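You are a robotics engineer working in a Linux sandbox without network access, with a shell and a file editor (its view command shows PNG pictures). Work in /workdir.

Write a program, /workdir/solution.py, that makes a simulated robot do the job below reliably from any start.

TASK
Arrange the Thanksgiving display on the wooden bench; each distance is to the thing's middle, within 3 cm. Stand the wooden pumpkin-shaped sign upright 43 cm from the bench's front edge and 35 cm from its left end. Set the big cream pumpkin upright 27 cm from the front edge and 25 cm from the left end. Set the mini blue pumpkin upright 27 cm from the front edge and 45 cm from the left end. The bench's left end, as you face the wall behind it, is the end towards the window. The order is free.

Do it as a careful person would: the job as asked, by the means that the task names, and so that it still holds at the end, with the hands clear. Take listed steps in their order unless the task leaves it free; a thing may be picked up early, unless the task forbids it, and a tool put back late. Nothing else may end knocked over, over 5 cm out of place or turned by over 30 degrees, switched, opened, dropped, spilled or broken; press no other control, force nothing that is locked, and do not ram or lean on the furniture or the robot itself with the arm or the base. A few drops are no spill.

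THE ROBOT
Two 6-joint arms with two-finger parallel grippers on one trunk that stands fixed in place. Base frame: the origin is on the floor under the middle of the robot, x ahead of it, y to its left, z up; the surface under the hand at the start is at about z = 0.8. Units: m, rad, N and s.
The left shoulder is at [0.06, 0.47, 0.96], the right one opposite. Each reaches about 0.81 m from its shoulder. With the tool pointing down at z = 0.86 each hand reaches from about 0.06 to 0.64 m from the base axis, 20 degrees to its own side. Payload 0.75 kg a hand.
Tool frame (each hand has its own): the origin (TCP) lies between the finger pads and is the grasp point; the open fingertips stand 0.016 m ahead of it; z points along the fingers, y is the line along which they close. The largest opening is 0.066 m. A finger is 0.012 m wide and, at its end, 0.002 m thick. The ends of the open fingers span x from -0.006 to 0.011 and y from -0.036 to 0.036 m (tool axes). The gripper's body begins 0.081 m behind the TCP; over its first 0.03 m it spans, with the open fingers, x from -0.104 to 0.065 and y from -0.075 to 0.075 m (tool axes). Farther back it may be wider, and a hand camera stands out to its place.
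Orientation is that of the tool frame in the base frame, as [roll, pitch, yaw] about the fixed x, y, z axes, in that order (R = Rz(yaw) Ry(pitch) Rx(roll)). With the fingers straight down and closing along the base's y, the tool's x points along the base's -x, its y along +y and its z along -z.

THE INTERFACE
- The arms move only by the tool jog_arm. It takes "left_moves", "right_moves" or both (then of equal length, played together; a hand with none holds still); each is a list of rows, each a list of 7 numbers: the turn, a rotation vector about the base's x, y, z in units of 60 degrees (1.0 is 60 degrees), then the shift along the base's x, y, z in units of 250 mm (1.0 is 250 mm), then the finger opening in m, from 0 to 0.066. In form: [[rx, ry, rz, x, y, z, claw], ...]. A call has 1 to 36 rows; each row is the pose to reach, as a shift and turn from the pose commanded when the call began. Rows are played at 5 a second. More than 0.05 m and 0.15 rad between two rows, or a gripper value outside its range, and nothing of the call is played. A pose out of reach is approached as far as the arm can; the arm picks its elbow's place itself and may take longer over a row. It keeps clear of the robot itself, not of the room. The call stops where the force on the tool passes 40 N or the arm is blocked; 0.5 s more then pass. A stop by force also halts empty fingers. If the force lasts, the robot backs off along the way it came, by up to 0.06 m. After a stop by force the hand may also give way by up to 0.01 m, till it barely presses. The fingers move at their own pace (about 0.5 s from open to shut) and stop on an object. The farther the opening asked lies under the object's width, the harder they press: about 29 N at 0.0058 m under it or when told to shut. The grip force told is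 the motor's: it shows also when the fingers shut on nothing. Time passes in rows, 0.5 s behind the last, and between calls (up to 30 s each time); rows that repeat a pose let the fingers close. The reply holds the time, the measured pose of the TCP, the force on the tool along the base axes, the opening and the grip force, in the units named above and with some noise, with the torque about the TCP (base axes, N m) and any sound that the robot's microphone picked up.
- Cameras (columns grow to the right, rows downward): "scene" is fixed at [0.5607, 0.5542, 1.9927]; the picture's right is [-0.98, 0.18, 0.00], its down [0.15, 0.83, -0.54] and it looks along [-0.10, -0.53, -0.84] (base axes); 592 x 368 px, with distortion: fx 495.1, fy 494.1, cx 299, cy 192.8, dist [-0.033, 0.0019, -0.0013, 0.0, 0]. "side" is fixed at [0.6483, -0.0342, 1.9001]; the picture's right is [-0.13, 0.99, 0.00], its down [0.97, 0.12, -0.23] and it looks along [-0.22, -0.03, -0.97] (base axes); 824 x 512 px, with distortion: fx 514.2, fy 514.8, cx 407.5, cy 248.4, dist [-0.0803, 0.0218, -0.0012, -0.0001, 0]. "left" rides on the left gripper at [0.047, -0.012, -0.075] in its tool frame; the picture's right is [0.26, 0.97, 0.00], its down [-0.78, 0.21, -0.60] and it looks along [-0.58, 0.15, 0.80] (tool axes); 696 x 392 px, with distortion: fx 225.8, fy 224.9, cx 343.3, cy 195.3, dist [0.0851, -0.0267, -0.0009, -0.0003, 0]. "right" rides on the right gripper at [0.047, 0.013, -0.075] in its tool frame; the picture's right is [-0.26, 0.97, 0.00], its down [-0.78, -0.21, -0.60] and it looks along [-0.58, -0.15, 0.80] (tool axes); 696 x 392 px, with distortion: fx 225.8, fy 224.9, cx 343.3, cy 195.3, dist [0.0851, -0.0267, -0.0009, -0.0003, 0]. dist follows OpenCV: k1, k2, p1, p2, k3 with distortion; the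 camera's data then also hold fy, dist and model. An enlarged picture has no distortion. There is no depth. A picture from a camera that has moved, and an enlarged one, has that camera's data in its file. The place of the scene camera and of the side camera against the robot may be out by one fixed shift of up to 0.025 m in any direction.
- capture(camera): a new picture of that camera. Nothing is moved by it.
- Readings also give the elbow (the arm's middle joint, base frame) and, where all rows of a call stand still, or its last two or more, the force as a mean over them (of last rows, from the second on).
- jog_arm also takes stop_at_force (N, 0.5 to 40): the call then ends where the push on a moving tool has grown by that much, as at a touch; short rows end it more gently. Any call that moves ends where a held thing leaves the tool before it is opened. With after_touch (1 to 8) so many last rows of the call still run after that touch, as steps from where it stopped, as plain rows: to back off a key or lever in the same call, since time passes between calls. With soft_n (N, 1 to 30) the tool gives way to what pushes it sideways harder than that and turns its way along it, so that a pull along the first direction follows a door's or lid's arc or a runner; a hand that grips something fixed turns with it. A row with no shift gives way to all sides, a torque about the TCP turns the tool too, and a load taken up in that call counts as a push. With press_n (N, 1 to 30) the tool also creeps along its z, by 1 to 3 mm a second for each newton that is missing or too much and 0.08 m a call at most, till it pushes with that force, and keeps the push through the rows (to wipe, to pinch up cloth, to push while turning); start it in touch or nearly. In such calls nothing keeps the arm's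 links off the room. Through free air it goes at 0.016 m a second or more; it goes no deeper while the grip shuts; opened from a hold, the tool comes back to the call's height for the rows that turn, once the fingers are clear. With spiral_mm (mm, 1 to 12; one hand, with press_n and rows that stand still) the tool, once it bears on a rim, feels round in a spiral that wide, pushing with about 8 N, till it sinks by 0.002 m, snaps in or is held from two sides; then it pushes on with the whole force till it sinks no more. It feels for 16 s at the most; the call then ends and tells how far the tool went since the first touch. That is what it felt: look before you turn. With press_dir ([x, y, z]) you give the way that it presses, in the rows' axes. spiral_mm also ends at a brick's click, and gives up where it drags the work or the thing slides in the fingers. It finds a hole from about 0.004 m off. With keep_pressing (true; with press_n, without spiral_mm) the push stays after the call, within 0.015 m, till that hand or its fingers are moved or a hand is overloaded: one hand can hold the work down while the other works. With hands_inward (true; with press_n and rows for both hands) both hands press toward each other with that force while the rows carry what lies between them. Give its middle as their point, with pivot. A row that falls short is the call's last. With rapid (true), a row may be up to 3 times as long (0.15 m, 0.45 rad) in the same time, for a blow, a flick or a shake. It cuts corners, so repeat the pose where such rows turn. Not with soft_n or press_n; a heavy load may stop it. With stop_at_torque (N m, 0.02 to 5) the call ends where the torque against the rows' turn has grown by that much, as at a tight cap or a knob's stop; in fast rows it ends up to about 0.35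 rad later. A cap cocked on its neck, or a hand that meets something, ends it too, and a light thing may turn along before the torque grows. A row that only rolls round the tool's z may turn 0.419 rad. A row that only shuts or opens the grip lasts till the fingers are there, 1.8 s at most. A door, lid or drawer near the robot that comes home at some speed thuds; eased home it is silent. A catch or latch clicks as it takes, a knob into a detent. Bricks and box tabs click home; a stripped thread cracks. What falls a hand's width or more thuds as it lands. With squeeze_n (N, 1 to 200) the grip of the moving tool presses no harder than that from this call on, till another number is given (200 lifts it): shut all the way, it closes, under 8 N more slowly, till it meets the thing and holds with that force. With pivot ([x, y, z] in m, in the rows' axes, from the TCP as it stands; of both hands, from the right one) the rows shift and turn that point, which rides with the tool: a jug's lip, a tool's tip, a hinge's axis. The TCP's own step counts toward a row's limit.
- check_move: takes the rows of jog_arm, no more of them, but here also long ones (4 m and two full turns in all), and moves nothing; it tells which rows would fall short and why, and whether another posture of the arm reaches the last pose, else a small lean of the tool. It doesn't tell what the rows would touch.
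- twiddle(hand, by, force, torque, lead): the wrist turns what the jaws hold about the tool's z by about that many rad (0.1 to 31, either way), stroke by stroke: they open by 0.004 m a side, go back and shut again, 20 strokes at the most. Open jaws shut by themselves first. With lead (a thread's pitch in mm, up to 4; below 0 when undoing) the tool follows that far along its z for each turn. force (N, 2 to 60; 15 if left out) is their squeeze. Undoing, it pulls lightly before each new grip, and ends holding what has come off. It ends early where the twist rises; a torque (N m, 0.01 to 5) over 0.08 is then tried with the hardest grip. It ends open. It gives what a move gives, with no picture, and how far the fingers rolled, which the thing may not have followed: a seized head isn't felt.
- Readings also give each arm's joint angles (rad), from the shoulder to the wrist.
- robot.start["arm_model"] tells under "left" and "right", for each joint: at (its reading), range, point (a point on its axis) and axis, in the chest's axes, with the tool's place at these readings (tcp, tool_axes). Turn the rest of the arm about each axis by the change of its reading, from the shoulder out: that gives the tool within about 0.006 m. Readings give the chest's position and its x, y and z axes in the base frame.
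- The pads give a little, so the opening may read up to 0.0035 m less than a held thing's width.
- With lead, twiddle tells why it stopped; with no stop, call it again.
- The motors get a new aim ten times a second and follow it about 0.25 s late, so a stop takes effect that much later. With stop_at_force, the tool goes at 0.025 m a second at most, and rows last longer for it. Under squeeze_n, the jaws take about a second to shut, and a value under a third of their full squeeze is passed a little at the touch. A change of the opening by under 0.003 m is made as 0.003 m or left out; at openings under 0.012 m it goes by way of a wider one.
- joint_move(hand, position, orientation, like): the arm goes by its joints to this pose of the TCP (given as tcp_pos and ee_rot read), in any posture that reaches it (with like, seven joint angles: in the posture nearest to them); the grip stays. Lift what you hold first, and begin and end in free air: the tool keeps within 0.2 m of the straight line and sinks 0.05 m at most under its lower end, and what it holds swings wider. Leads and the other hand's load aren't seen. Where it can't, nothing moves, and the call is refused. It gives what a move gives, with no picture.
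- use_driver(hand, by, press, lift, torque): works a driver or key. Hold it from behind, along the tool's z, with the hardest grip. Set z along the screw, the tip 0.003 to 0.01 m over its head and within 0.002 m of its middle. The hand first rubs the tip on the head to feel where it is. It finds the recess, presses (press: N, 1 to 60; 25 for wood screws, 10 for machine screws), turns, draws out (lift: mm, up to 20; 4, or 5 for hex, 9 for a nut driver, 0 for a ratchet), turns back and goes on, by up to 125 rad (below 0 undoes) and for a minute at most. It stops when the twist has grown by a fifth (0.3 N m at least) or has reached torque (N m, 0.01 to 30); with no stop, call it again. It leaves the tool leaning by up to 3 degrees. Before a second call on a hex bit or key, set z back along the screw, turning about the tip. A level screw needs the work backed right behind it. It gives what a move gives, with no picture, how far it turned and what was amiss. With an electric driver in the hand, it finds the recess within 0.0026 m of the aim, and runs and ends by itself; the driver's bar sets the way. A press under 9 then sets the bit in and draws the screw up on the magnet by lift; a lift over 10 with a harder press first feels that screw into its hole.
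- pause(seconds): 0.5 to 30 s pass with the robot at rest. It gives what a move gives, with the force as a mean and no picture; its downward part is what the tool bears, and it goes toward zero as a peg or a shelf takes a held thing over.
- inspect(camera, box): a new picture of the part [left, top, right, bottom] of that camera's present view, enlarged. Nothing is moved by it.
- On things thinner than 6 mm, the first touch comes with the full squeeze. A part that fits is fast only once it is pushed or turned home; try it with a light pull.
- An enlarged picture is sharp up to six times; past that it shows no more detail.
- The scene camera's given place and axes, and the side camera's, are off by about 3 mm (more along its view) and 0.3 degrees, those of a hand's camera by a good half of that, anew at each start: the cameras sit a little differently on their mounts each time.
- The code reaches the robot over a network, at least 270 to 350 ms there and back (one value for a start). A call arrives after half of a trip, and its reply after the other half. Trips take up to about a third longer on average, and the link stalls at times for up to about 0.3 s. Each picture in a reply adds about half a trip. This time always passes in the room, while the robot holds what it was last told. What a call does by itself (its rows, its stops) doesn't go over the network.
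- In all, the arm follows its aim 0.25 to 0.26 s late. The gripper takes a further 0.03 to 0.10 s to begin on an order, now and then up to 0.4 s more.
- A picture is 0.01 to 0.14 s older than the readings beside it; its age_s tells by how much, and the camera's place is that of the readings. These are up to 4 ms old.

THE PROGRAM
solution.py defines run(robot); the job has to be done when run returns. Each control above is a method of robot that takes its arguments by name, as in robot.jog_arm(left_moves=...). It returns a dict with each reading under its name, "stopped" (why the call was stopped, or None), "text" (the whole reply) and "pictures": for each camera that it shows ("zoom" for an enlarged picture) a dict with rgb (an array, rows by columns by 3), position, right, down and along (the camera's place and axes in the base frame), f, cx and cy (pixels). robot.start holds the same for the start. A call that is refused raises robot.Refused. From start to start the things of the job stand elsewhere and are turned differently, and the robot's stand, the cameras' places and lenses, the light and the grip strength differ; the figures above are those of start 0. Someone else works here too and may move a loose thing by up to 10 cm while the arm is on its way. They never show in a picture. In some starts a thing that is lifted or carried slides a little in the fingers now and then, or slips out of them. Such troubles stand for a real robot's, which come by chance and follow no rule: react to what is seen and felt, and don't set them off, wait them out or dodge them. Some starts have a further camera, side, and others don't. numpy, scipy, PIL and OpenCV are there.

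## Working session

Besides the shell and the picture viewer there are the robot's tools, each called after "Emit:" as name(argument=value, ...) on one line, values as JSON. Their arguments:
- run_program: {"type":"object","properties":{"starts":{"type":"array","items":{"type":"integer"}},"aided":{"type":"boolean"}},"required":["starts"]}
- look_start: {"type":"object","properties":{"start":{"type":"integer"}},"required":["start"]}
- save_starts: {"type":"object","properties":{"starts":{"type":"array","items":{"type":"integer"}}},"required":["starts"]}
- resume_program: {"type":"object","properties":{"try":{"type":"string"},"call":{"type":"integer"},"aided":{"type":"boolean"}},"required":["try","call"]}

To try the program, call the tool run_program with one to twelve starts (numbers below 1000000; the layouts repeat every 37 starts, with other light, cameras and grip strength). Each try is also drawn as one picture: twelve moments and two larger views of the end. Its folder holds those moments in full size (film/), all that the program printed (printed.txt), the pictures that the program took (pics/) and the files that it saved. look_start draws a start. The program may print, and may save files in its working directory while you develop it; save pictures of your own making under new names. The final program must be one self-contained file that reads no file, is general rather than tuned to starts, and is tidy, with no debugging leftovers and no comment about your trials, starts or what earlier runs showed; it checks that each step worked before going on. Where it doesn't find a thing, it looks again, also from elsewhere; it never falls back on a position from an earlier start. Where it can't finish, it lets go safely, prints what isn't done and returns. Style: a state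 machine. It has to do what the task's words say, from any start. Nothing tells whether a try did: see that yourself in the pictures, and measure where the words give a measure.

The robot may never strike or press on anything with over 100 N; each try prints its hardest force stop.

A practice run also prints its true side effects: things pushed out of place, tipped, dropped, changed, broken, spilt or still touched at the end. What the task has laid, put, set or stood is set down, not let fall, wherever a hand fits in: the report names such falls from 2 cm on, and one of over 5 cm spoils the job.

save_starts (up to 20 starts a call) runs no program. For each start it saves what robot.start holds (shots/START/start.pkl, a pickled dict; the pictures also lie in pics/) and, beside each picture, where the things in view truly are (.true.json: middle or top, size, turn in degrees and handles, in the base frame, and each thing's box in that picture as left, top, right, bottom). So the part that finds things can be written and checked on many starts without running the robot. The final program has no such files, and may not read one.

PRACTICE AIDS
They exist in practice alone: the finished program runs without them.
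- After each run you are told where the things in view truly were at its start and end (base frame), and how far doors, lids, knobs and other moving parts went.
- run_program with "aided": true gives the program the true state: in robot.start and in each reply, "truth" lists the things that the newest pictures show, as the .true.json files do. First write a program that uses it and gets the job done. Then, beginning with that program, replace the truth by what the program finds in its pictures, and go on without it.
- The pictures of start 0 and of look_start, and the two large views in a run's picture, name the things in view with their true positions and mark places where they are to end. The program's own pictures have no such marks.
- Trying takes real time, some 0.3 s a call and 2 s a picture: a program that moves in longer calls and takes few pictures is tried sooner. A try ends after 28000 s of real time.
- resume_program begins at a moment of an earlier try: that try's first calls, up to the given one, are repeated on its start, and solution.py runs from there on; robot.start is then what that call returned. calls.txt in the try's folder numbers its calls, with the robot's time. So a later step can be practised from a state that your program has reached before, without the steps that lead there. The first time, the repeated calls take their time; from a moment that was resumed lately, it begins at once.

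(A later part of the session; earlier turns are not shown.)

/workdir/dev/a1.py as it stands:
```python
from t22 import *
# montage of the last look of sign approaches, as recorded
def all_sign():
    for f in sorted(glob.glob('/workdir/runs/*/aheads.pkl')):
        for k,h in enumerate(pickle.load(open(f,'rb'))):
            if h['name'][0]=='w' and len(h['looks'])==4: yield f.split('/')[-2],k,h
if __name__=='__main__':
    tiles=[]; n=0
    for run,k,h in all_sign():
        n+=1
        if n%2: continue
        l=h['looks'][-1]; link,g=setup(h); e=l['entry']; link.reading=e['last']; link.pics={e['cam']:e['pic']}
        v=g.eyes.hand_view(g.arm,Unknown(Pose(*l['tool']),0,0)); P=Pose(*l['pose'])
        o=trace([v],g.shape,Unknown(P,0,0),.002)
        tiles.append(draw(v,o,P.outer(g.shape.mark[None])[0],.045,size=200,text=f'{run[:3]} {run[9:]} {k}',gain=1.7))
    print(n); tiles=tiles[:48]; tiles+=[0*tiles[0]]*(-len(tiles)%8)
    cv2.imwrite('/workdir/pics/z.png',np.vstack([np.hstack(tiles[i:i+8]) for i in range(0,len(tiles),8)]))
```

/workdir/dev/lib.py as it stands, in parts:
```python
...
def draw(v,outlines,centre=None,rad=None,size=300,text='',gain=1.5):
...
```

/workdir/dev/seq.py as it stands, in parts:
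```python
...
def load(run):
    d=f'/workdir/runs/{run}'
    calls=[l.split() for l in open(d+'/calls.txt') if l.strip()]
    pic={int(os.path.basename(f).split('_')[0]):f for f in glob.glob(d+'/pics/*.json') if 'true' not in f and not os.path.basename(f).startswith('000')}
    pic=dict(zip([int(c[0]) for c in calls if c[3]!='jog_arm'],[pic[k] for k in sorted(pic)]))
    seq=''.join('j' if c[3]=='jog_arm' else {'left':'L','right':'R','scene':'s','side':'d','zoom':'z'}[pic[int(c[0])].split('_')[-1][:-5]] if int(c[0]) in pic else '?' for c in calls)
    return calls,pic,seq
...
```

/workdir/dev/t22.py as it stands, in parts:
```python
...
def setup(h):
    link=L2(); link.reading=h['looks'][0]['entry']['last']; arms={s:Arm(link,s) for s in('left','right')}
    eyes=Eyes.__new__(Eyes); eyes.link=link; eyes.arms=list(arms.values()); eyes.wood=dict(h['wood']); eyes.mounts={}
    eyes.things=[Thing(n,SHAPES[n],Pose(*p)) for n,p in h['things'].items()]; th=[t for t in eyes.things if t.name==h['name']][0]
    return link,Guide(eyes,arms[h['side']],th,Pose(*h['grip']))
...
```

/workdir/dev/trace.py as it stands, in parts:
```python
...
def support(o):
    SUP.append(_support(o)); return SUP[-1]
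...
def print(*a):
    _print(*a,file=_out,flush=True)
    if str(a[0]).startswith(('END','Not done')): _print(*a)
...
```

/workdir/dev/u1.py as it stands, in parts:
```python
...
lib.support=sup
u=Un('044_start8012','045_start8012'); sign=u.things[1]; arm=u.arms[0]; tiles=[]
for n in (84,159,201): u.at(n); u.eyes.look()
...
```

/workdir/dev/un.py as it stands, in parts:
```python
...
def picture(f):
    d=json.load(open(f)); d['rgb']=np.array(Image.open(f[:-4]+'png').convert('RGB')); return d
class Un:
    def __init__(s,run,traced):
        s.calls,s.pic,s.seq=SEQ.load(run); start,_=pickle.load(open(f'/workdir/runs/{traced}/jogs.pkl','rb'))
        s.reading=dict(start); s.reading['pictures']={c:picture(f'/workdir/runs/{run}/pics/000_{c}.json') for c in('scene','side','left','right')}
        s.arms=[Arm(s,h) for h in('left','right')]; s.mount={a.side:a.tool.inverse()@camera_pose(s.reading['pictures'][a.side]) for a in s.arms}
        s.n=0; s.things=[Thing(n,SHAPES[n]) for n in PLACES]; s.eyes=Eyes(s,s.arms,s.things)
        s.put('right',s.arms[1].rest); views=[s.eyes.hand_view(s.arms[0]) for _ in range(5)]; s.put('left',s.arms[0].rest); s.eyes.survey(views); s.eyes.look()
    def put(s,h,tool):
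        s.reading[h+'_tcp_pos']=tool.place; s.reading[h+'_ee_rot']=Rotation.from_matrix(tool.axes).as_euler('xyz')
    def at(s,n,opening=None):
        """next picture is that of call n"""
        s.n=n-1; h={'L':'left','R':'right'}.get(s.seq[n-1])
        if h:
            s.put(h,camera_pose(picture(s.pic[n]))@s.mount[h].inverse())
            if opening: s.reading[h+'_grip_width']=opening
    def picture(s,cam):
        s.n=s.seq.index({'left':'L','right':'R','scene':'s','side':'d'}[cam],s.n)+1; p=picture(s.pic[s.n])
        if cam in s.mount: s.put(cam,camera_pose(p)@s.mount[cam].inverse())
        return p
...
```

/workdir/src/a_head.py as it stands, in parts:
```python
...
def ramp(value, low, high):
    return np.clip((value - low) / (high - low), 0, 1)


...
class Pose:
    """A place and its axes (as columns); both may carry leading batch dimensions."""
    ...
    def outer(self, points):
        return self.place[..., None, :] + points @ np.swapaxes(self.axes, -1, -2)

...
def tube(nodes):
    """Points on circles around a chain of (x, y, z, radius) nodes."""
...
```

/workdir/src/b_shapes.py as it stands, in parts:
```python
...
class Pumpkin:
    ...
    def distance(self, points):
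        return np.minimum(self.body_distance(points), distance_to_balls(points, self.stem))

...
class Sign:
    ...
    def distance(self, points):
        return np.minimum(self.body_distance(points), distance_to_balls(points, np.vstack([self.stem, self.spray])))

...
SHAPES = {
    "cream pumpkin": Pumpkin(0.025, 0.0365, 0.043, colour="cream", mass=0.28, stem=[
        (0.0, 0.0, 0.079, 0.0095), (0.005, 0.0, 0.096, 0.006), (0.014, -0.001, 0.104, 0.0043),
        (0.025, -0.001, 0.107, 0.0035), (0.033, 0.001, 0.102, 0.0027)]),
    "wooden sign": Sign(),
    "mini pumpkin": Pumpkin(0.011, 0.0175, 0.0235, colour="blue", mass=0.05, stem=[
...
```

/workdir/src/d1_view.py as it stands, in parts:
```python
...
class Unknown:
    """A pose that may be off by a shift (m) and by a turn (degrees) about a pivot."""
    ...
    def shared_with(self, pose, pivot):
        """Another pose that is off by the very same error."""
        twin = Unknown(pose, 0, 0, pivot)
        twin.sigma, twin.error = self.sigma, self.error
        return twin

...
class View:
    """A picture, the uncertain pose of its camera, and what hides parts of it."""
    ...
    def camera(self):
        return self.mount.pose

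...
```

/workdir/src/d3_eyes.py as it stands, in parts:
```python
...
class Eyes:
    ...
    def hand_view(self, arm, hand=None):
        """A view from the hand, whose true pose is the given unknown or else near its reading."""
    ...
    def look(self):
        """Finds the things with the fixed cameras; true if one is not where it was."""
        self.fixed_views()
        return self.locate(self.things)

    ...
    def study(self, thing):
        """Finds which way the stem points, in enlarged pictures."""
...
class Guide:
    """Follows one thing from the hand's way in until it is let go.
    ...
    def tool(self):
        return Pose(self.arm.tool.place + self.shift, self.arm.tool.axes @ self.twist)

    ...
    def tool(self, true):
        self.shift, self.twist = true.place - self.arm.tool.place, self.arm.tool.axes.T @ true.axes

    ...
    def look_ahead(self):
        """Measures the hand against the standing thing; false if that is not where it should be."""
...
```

View /workdir/pics/z.png

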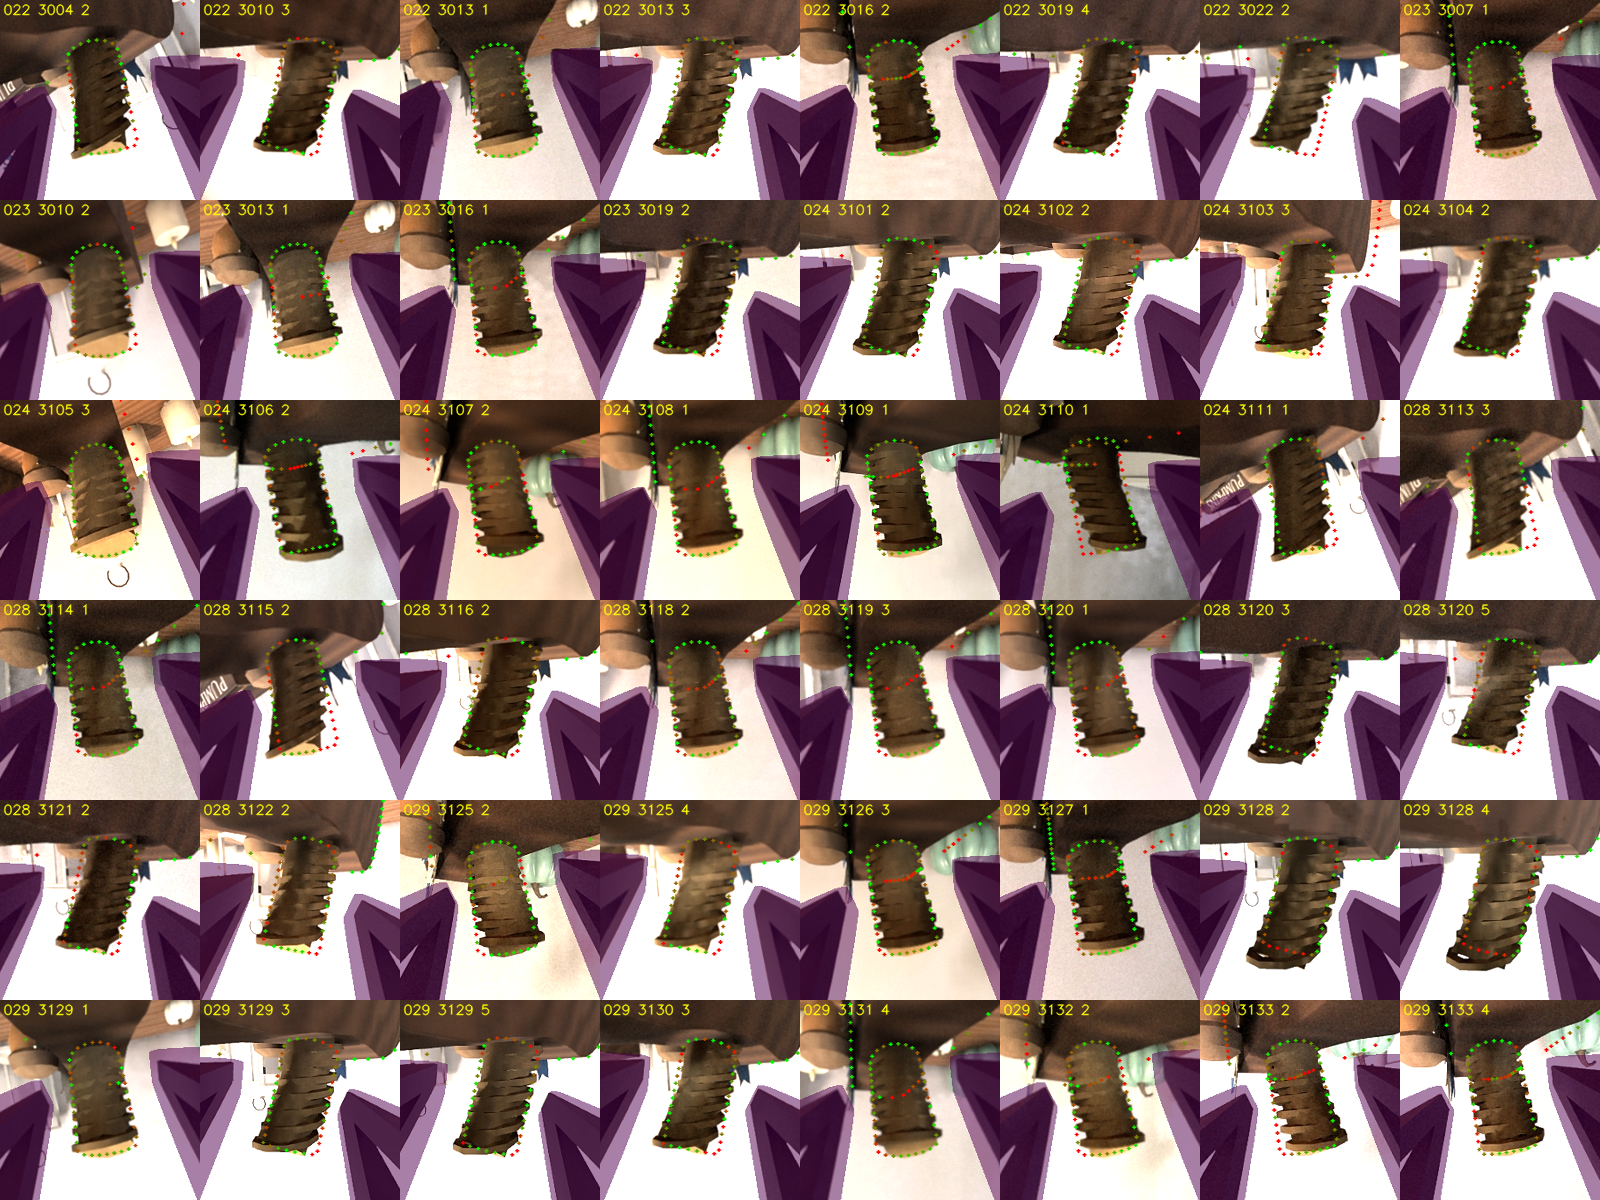

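```bash
cd /workdir/dev; cat > a2.py <<'EOF'
from un import *
import copy
P=lambda p:(p.place.copy(),p.axes.copy())
u=Un('044_start8012','045_start8012'); sign=u.things[1]; arm=u.arms[0]; out=[]
for n in (84,159,201): u.at(n); u.eyes.look()
for look,ns in((201,(213,215,217,219)),(241,(252,254,256,260)),(277,(288,290,292,296)),(324,(335,337,339,341))):
    u.put('left',arm.rest); u.at(look); u.eyes.look(); u.eyes.study(sign)
    h=dict(name=sign.name,side='left',grip=P(sign.shape.grips.tools[0]),wood=dict(u.eyes.wood),things={t.name:P(t.pose) for t in u.things},looks=[],loads=[])
    g=Guide(u.eyes,arm,sign,None)
    for n in ns:
        u.at(n,.056); ok=g.look_ahead(); p=picture(u.pic[n]); p['rgb']=cv2.imencode('.png',p['rgb'])[1]
        h['looks'].append(dict(entry=dict(pic=p,cam='left',last={k:copy.copy(v) for k,v in u.reading.items() if k!='pictures'}),tool=P(g.tool),pose=P(sign.pose),ok=ok))
    out.append(h)
pickle.dump(out,open('/workdir/runs/044_start8012/aheads.pkl','wb'))
EOF
python3 a2.py
cat > a3.py <<'EOF'
from a1 import *
# channel pictures for some looks
rows=[]
for a in sys.argv[1:]:
    run,k,i=a.split(':'); h=pickle.load(open(f'/workdir/runs/{run}/aheads.pkl','rb'))[int(k)]; l=h['looks'][int(i)]
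    link,g=setup(h); e=l['entry']; link.reading=e['last']; link.pics={e['cam']:e['pic']}
    v=g.eyes.hand_view(g.arm,Unknown(Pose(*l['tool']),0,0)); P=Pose(*l['pose']); c=P.outer(g.shape.mark[None])[0]; rgb=v.rgb; row=[draw(v,[],c,.05,size=260,text=a,gain=1.7)]
    red,green,light=cv2.split((v.colour-h['wood'][e['cam']]).astype(np.float32))
    for name,ch,lo,hi in (('yellow',green-red,-.1,.4),('red',red,-.5,.2),('light',light,-2,1.2),('twine',v.channels['twine'],0,1),('dark',v.channels['dark edge'],-2,3)):
        v.rgb=np.dstack([(255*ramp(ch,lo,hi)).astype(np.uint8)]*3); row.append(draw(v,[],c,.05,size=260,text=name,gain=1))
    rows.append(np.hstack(row))
cv2.imwrite('/workdir/pics/z.png',np.vstack(rows))
EOF
python3 a3.py 044_start8012:0:0 044_start8012:1:3 029_start3128:2:0 024_start3105:3:1 024_start3110:1:3
```

```text
(no output)
```

View /workdir/pics/z.png

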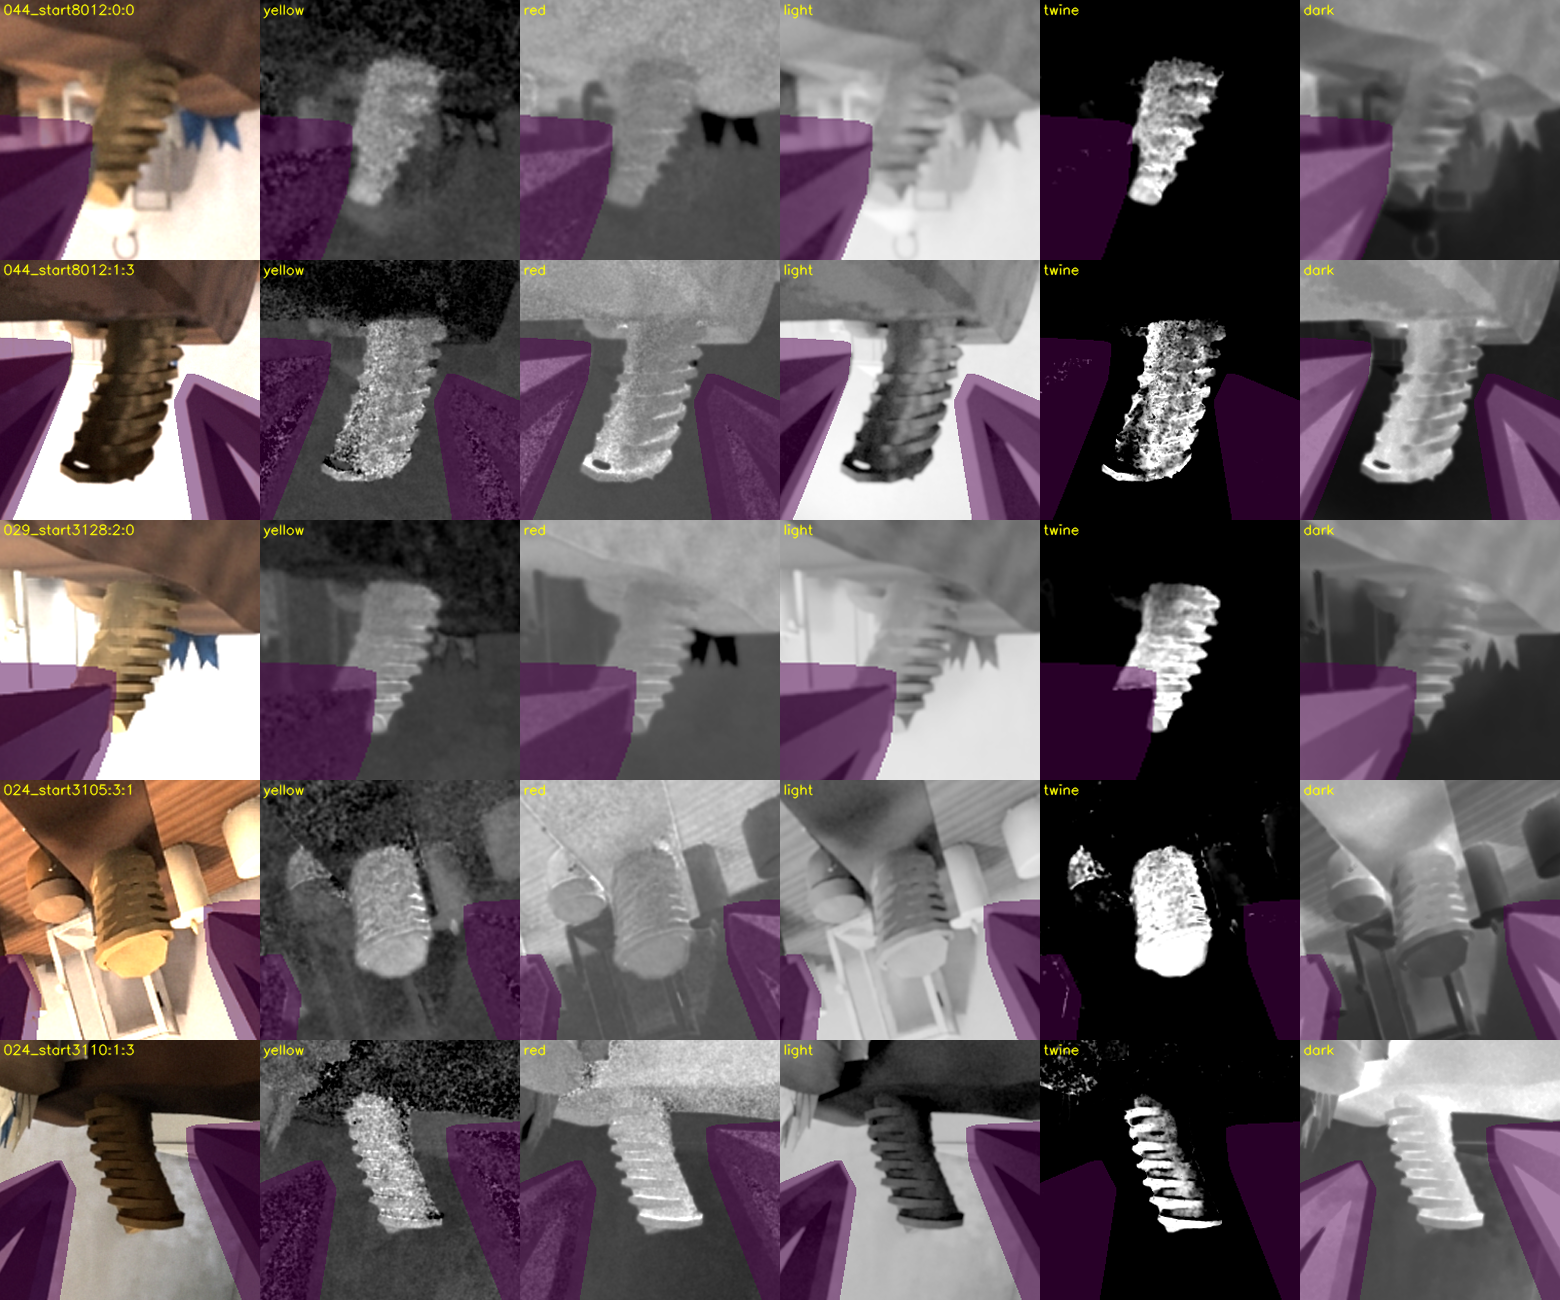

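```bash
cd /workdir/dev; cat > a4.py <<'EOF'
from a1 import *
from scipy.optimize import minimize
_dev=View.develop
def dev(s,wood):
    _dev(s,wood); red,green,light=cv2.split((s.colour-wood).astype(np.float32))
    s.channels={k:s.channels[k] for k in('dark edge','any edge')}; s.channels['twine edge']=4*green-2*red; s.colour=None
View.develop=dev
SH=SHAPES['wooden sign']
def prepare(h):
    link,g=setup(h); l=h['looks'][-1]; link.reading=l['entry']['last']; g.tool=Pose(*l['tool']); views=[]; hand=None
    for l in h['looks'][::-1]:
        e=l['entry']; link.reading=e['last']; link.pics={e['cam']:e['pic']}
        hand=hand or Unknown(g.tool,.012,3); views.append(g.eyes.hand_view(g.arm,hand.shared_with(g.tool,g.tool.place)))
    return views,hand,Pose(*h['looks'][-1]['pose'])
def joint(views,hand,P,starts=(0,.01,-.01),reaches=(.007,.004,.003,.002)):
    fits=[]; e0=hand.error.copy()
    for d in starts:
        hand.error[:]=e0+np.r_[d*views[0].camera.axes[:,2],0,0,0]; body=Unknown(P,0,[0,0,1])
        o=_f(views,SH,body,mounts=[hand],reaches=reaches); fits.append((support(o),hand.error.copy(),o))
    s,hand.error[:],o=max(fits,key=merit); return s,o
from t22 import _f
if __name__=='__main__':
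    D=[(run,k,*prepare(h)) for n,(run,k,h) in enumerate(all_sign()) if n%3==0 or run[-4:] in('3128','8012')]
    print(len(D)); tiles=[]
    for run,k,views,hand,P in D:
        s,o=joint(views,hand,P); print(run,k,f'{s:.2f}',hand.error[:3]@hand.prior.axes*1e3,np.degrees(hand.error[3:]@hand.prior.axes))
        for v in (views[3],views[0]): tiles.append(draw(v,o,P.outer(SH.mark[None])[0],.045,size=160,text=f'{run[9:]} {k}',gain=1.7))
    tiles=tiles[-80:]; tiles+=[0*tiles[0]]*(-len(tiles)%10)
    cv2.imwrite('/workdir/pics/z.png',np.vstack([np.hstack(tiles[i:i+10]) for i in range(0,len(tiles),10)]))
EOF
time python3 a4.py
```

```text
46
022_start3001 1 0.60 [ 1.1  0.3 -0.8] [-3.7 -1.4 -1.9]
022_start3010 3 0.60 [ 1.7 -0.   0.1] [0.3 0.8 0.3]
022_start3013 2 0.51 [ 1.5  1.6 -1.7] [ 2.3 -0.  -0.2]
022_start3016 2 0.62 [ 0.   0.6 -1.4] [ 1.3 -2.4 -0.1]
022_start3022 1 0.57 [0.1 0.4 1.6] [ 2.1 -1.2  1.9]
023_start3007 1 0.62 [-0.2  0.3  0.6] [ 2.2 -2.1  1.4]
023_start3010 3 0.60 [ 1.2 -0.   0.2] [0.  1.9 0.1]
023_start3016 1 0.59 [ 0.8  0.3 -1.7] [ 0.7 -1.6  0.4]
024_start3101 1 0.54 [ 0.8  0.7 -0.9] [1.  0.6 0.1]
024_start3102 2 0.62 [ 1.4  0.9 -0.1] [ 0.  -0.7 -0.7]
024_start3104 1 0.62 [-0.1  0.2 -0.1] [ 2.8 -2.9  1. ]
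024_start3105 3 0.60 [-1.8  0.   1.7] [-3.4 -0.2 -0.6]
024_start3106 3 0.52 [ 2.9  0.8 -4.3] [3.3 2.1 1.9]
024_start3108 1 0.58 [ 0.7  0.4 -1. ] [ 0.7 -2.6  0.8]
024_start3109 2 0.61 [-0.6  0.5  0.6] [-1.4 -0.5 -0.2]
024_start3111 1 0.56 [-0.3  0.4  0.6] [-0.9 -0.4 -0.5]
028_start3113 4 0.50 [1.6 0.4 1.6] [-0.6 -1.4 -1.3]
028_start3115 2 0.52 [0.9 1.5 0.2] [ 0.1 -1.1 -3.2]
028_start3117 1 0.59 [0.1 0.8 0.2] [-1.3 -1.9  0.1]
028_start3119 3 0.60 [-0.1  0.4 -0.5] [-0.1 -0.5 -0.4]
028_start3120 2 0.60 [ 2.1 -0.3  0. ] [-0.2  0.1 -1.3]
028_start3120 5 0.56 [ 0.   0.4 -0.1] [ 0.7  0.5 -1.7]
028_start3122 1 0.51 [ 0.3 -0.1  0.6] [-1.5 -0.6 -0.1]
029_start3125 2 0.50 [-2.   0.2  1.7] [-1.  -0.6 -0.9]
029_start3126 2 0.56 [ 1.7 -0.  -1.5] [-1.6  0.5 -1.1]
029_start3127 1 0.61 [-0.3 -0.  -0.8] [-1.6 -2.4  0.2]
029_start3128 1 0.50 [-2.5 -0.1  1.8] [-1.4 -1.8  3. ]
029_start3128 2 0.61 [-1.7  1.1  7.8] [-1.1  0.  -1.5]
029_start3128 3 0.53 [-1.4 -0.2  2.4] [-0.2  0.1 -1. ]
029_start3128 4 0.61 [-2.   1.5  7.9] [-1.4  0.  -1.8]
029_start3128 5 0.51 [ 0.4 -0.1 -0.6] [ 0.9  0.  -0.5]
029_start3129 1 0.51 [-2.8 -0.3  1.3] [-1.1 -1.7 -0.1]
029_start3129 4 0.60 [ 0.9 -0.1 -0.9] [ 0.3  0.4 -0.5]
029_start3130 3 0.60 [ 1.4  0.3 -1.1] [ 0.5  0.2 -2.6]
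029_start3131 5 0.63 [ 1.2 -0.1  0.4] [ 0.1  0.8 -0.6]
029_start3133 2 0.55 [ 0.8 -0.2 -1. ] [-1.4 -3.6  1.5]
029_start3134 1 0.57 [-0.7 -0.4 -0.6] [ 0.3  1.2 -0.9]
032_start4010 2 0.52 [ 2.   0.2 -2. ] [1.6 1.1 1. ]
032_start4015 3 0.58 [-0.1  0.8 -0.9] [-0.8 -1.5 -0.6]
044_start8012 0 0.48 [-1.7  1.4  7.2] [-0.7  0.2 -0.7]
044_start8012 1 0.56 [-1.4  2.2 12.3] [-2.  -0.6 -1.4]
044_start8012 2 0.56 [-1.8  2.1 12.1] [-2.5 -0.4 -1.3]
044_start8012 3 0.51 [1.9 0.5 4.5] [-1.1 -0.4  2.1]
045_start8012 1 0.56 [-1.9 -0.5  1.8] [-1.6 -0.5  1.6]
045_start8012 2 0.46 [ 0.4  0.4 -1.2] [ 1.6  0.2 -0.5]
045_start8027 6 0.52 [ 0.1  3.9 -2.4] [ 0.  -3.2  0.7]
real	0m11.497s
user	0m10.329s
sys	0m1.115s
```

View /workdir/pics/z.png

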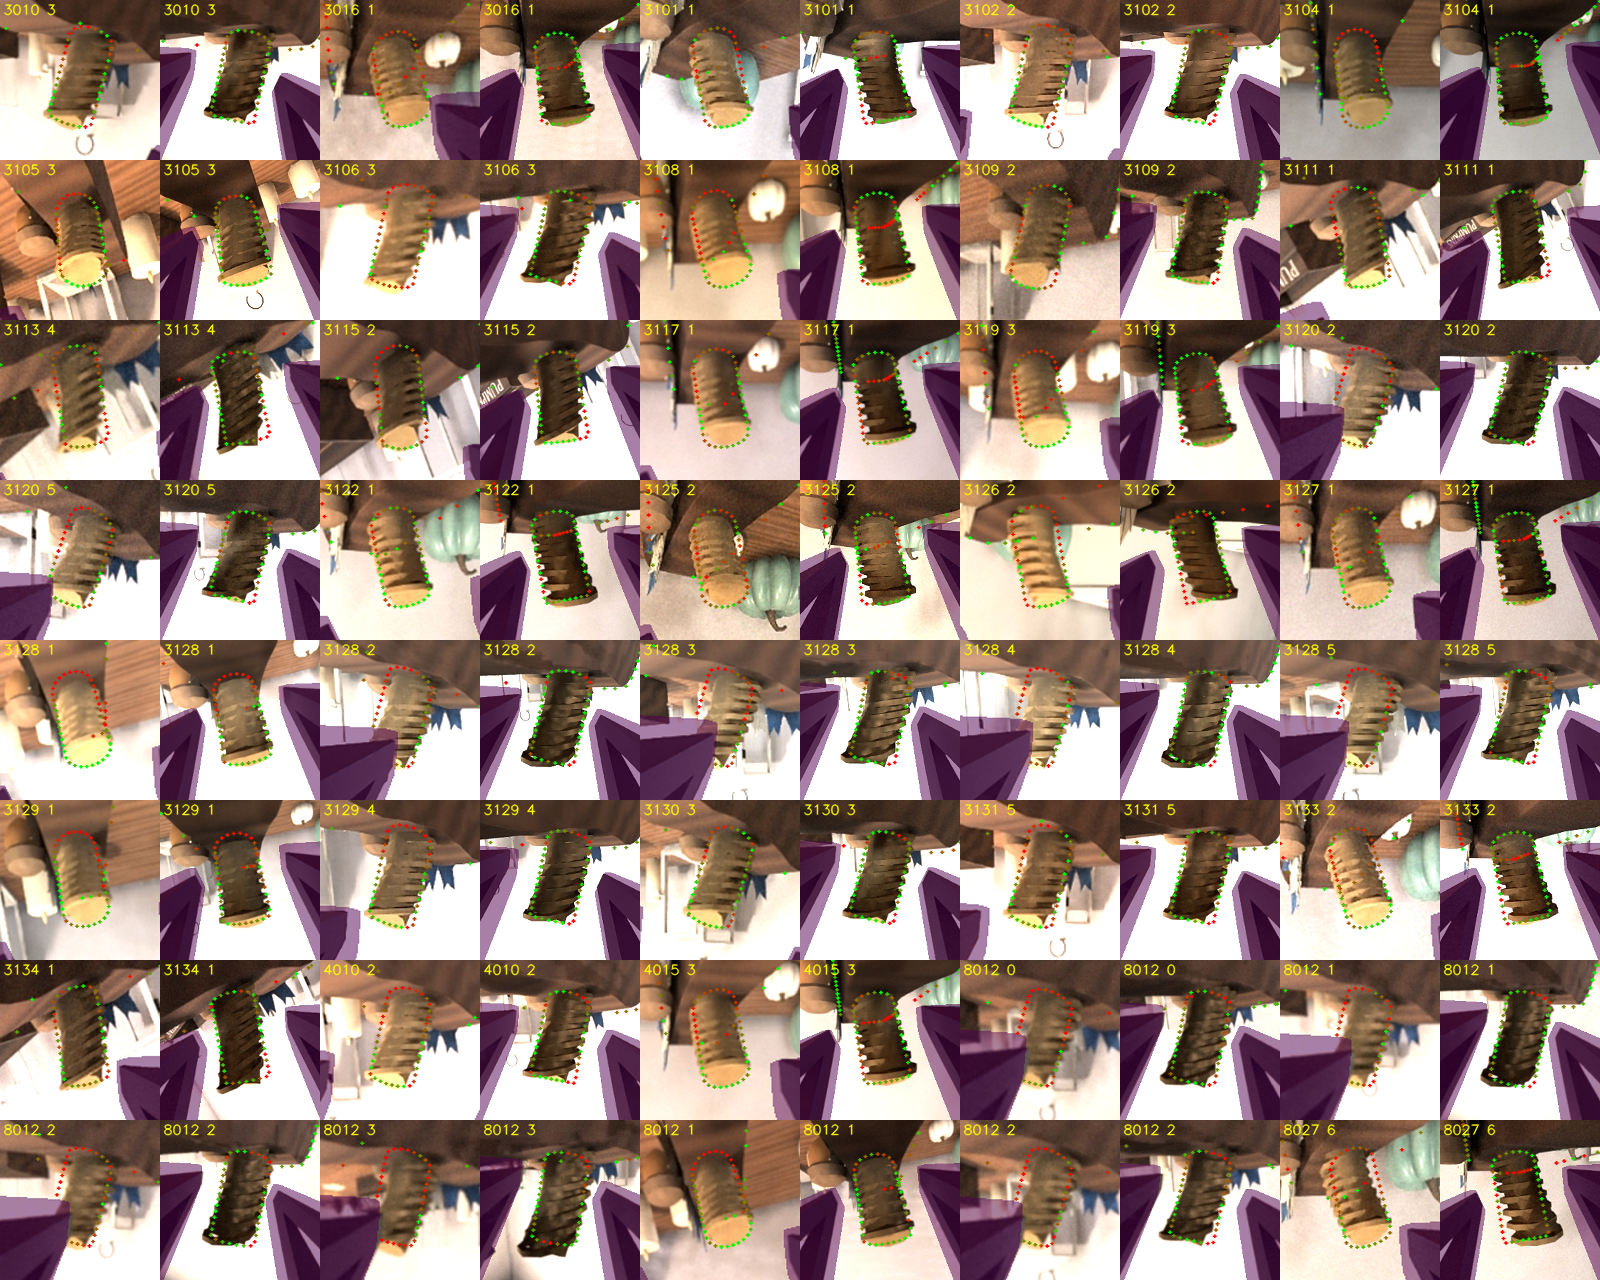

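```bash
cd /workdir/dev; cat > a5.py <<'EOF'
from a4 import *
D=[(run,k,*prepare(h)) for n,(run,k,h) in enumerate(all_sign()) if n%3==1 or run[-4:] in('8012',)]
for run,k,views,hand,P in D: joint(views,hand,P)
def setshape(p):
    SH.twine=tube([(p[0],p[8],p[1],p[2]),(p[3],p[8],p[9],p[4]),(p[5],p[8],p[6],p[7])])
def cost(p,keep=False):
    setshape(p*1e-3); t=0
    for run,k,views,hand,P in D:
        e=hand.error.copy(); body=Unknown(P,0,[0,0,1]); o=_f(views,SH,body,mounts=[hand],reaches=(.003,.002))
        t+=support([x for x in o if len(x.points)<=40 and (SH.distance(x.points)<.004).all() and x.points[:,2].min()>.18 and np.abs(x.points[:,0]).max()<.035])+.5*support(o)
        if not keep: hand.error[:]=e
    return t/len(D)
p=np.array([0,198,12.2,-8,12.2,-16,239,12.2,0,218.5]); best=cost(p,True); print(best,flush=True)
for step in (1.5,1,1,.5):
    for i in range(10):
        for s in (step,-step):
            moved=False
            while True:
                q=p.copy(); q[i]+=s*(.6 if i in(2,4,7) else 2 if i==9 else 1); c=cost(q)
                if c>best+2e-4: p,best,moved=q,c,True
                else: break
            if moved: best=cost(p,True); break
    print(step,p,best,flush=True)
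setshape(p*1e-3); tiles=[]
for run,k,views,hand,P in D:
    s,o=joint(views,hand,P,(0,)); print(run,k,f'{s:.2f}',hand.error[:3]@hand.prior.axes*1e3,np.degrees(hand.error[3:]@hand.prior.axes))
    for v in (views[3],views[0]): tiles.append(draw(v,o,P.outer(SH.mark[None])[0],.045,size=160,text=f'{run[9:]} {k}',gain=1.7))
tiles=tiles[-80:]; tiles+=[0*tiles[0]]*(-len(tiles)%10)
cv2.imwrite('/workdir/pics/z.png',np.vstack([np.hstack(tiles[i:i+10]) for i in range(0,len(tiles),10)]))
EOF
time timeout 500 python3 a5.py
```

```text
Traceback (most recent call last):
  File "/workdir/dev/a5.py", line 13, in <module>
    p=np.array([0,198,12.2,-8,12.2,-16,239,12.2,0,218.5]); best=cost(p,True); print(best,flush=True)
                                                                ~~~~^^^^^^^^
  File "/workdir/dev/a5.py", line 9, in cost
    e=hand.error.copy(); body=Unknown(P,0,[0,0,1]); o=_f(views,SH,body,mounts=[hand],reaches=(.003,.002))
                                                      ^^
NameError: name '_f' is not defined. Did you mean: 'f'?

real	0m9.080s
user	0m8.354s
sys	0m0.800s
```

View /workdir/pics/z.png

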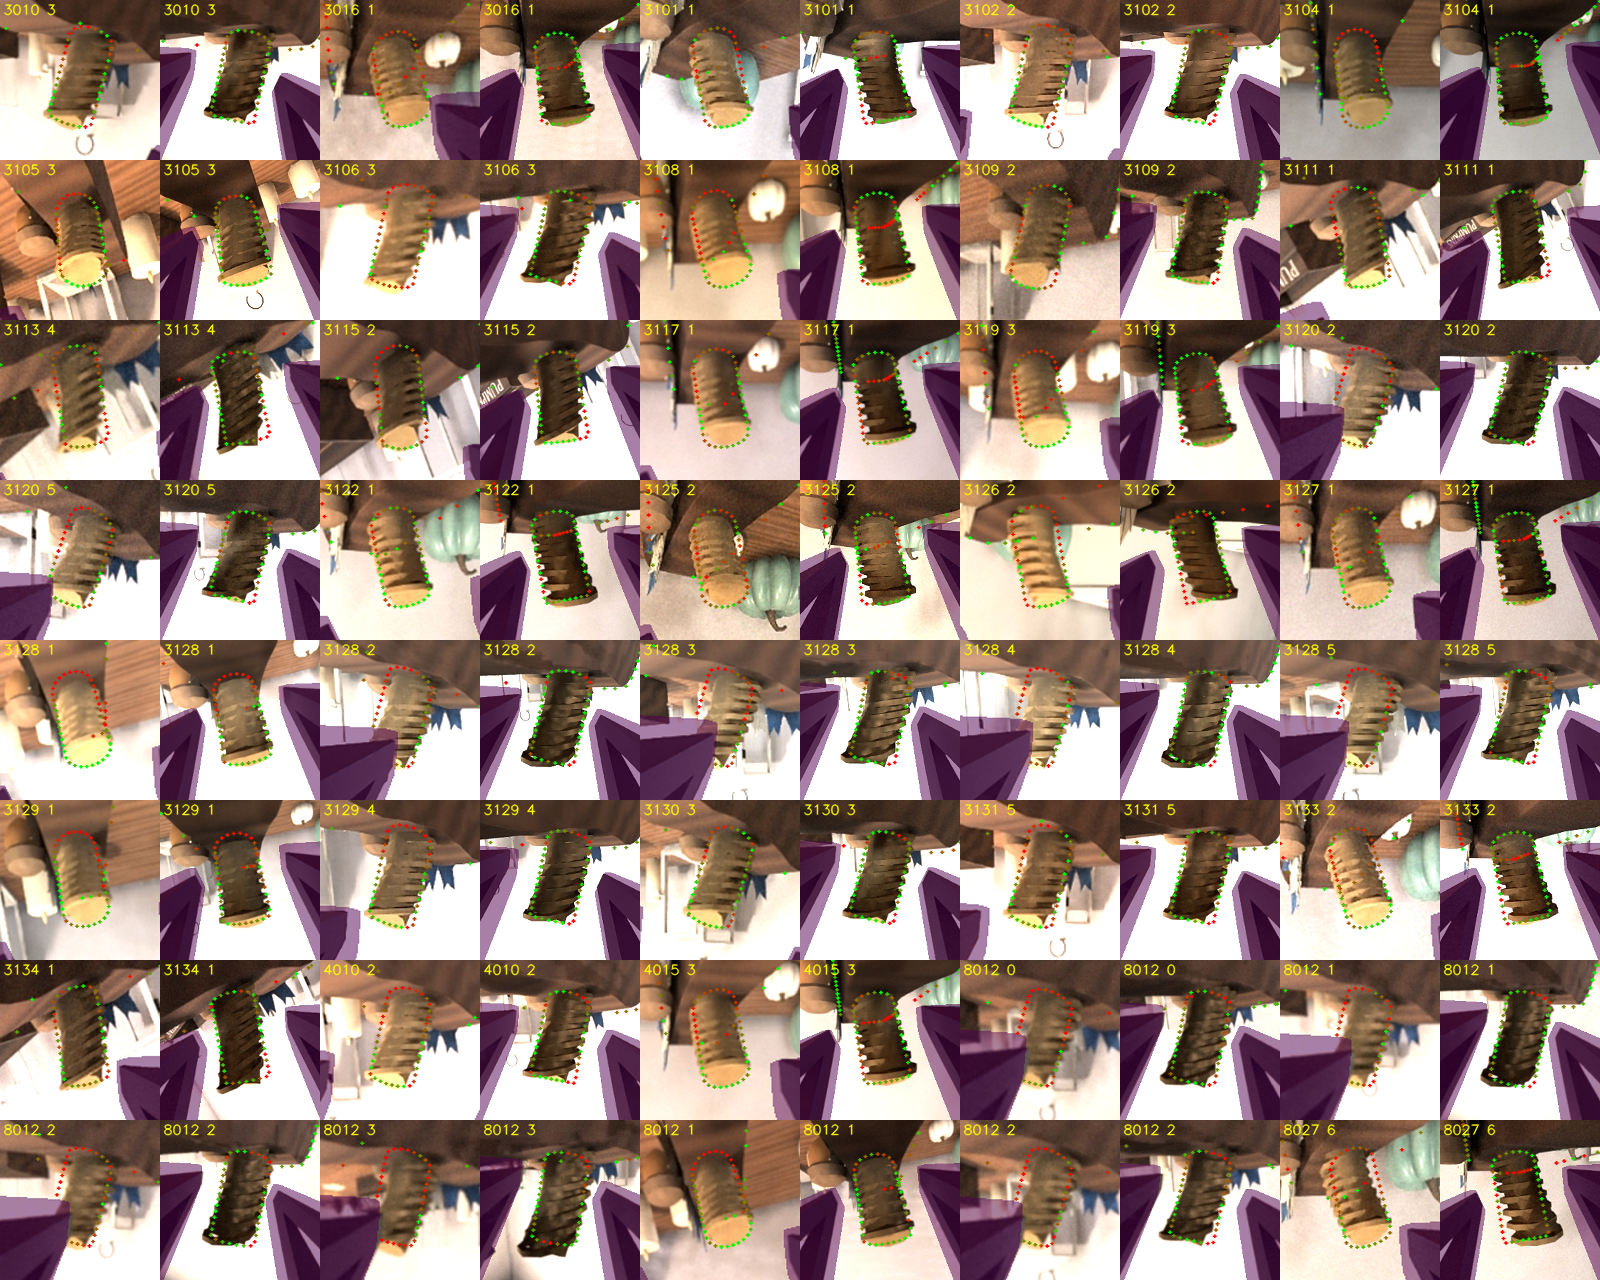

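```bash
cd /workdir/dev; sed -i '1a from t22 import _f' a5.py; time timeout 560 python3 a5.py
```

```text
0.27792431928940414
1.5 [  6.  199.5  12.2  -3.5  11.3 -19.  239.   10.4  -1.5 218.5] 0.3173519264788643
1 [  6.  199.5  12.2  -2.5  11.3 -19.  239.   10.4  -0.5 218.5] 0.31837686086828754
1 [  6.  199.5  12.2  -2.5  11.9 -19.  239.   10.4  -0.5 218.5] 0.31925561502091443
0.5 [  6.  199.5  12.2  -2.5  11.9 -19.  239.   10.4  -0.5 218.5] 0.31925561502091443
022_start3004 2 0.68 [-1.5  1.8 -2.3] [-1.8 -1.1  0.1]
022_start3010 4 0.71 [ 0.9  0.6 -3.2] [0.1 1.3 0.5]
022_start3013 3 0.74 [-0.5  1.  -1.1] [0.6 0.6 1.2]
022_start3019 3 0.64 [-3.2 -2.   1.2] [ 0.8  1.1 -2.4]
022_start3022 2 0.57 [  2.    4.8 -10.2] [7.9 3.5 3.5]
023_start3007 2 0.72 [-0.7  1.4 -1.9] [1.2 1.4 0.8]
023_start3013 1 0.56 [-5.9 -1.9  4.7] [-3.5  0.5  0.9]
023_start3019 1 0.66 [-4.4 -1.8  2.7] [ 0.3 -0.1 -1. ]
024_start3101 2 0.74 [-1.3  1.3 -0.1] [0.2 1.5 1.6]
024_start3103 2 0.59 [-3.4 -2.1 -0.1] [ 1.4 -0.4 -2.7]
024_start3104 2 0.69 [-0.2  0.5 -1.2] [0.5 1.5 2.1]
024_start3105 4 0.63 [-1.1  1.9 -3.3] [0.3 1.1 0.3]
024_start3107 2 0.58 [-3.2 -2.   1. ] [ 1.   1.3 -2.4]
024_start3108 2 0.76 [ 0.5  0.6 -2.8] [0.1 0.4 0.6]
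024_start3110 1 0.66 [ 0.5 -2.2 -4. ] [-2.   0.5 -1.5]
028_start3112 2 0.68 [-0.1  2.2  1.2] [ 0.5 -0.2 -0.4]
028_start3114 1 0.68 [-4.1 -1.5  2.2] [ 0.5 -0.4 -1.9]
028_start3116 1 0.58 [-9.4 -1.9  6.3] [-0.3 -0.6  0.5]
028_start3118 2 0.64 [-3.8 -1.7  2.3] [ 1.1 -0.4 -0.8]
028_start3119 4 0.64 [ 0.2  1.  -2.7] [0.9 1.6 0.7]
028_start3120 3 0.73 [0.9 1.7 1.3] [ 0.6  0.3 -0.1]
028_start3121 1 0.48 [-6.7 -1.9  4.5] [-0.6  0.1  0. ]
028_start3122 2 0.68 [-2.5  0.5 -1. ] [1.5 2.5 1.3]
029_start3125 3 0.62 [-2.8 -2.7  2.3] [-2.4 -0.5 -1.3]
029_start3126 3 0.63 [-4.1 -1.2  1.2] [-0.9  0.5 -3.2]
029_start3128 1 0.52 [-6.9 -1.4  4.6] [-2.1  0.6  2.6]
029_start3128 4 0.72 [-3.9  2.9  8.9] [-0.8  0.7 -0.8]
029_start3129 2 0.57 [-4.3 -1.9  2.2] [ 0.2 -0.6 -1.1]
029_start3129 5 0.72 [-0.9  1.3  0.4] [0.3 0.6 0.8]
029_start3131 3 0.55 [-4.9 -0.9  2.8] [-0.7 -1.2  0.7]
029_start3132 2 0.54 [-2.9 -2.1  0.7] [-0.1 -1.3 -0.9]
029_start3133 3 0.68 [ 2.7 -2.7 -2. ] [-1.7 -0.4 -0.2]
029_start3135 2 0.70 [-1.2  2.3 -1.7] [ 0.9 -0.2  0.5]
032_start4013 1 0.56 [-2.5 -1.8 -0.6] [-3.1 -1.6 -2.2]
032_start4031 1 0.60 [-2.5 -2.4  2.7] [-1.1 -1.9 -0.6]
044_start8012 0 0.59 [-2.6  2.6  6.1] [-0.4  0.3 -0.8]
044_start8012 1 0.65 [-3.6  3.3 12.1] [-1.7  0.5 -1.3]
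044_start8012 2 0.66 [-3.4  3.4 11.5] [-2.   0.5 -0.6]
044_start8012 3 0.62 [-0.1  2.9 10.3] [-0.6  0.4  2.6]
045_start8012 1 0.56 [-6.  -1.6  4.7] [-2.1  1.1  1.1]
045_start8012 2 0.58 [ 0.8  1.6 -4.9] [ 1.8 -0.2 -1.1]
045_start8027 7 0.66 [ 0.6  2.5 -2.8] [1.4 2.2 0.8]
real	1m44.505s
user	1m43.118s
sys	0m0.753s
```

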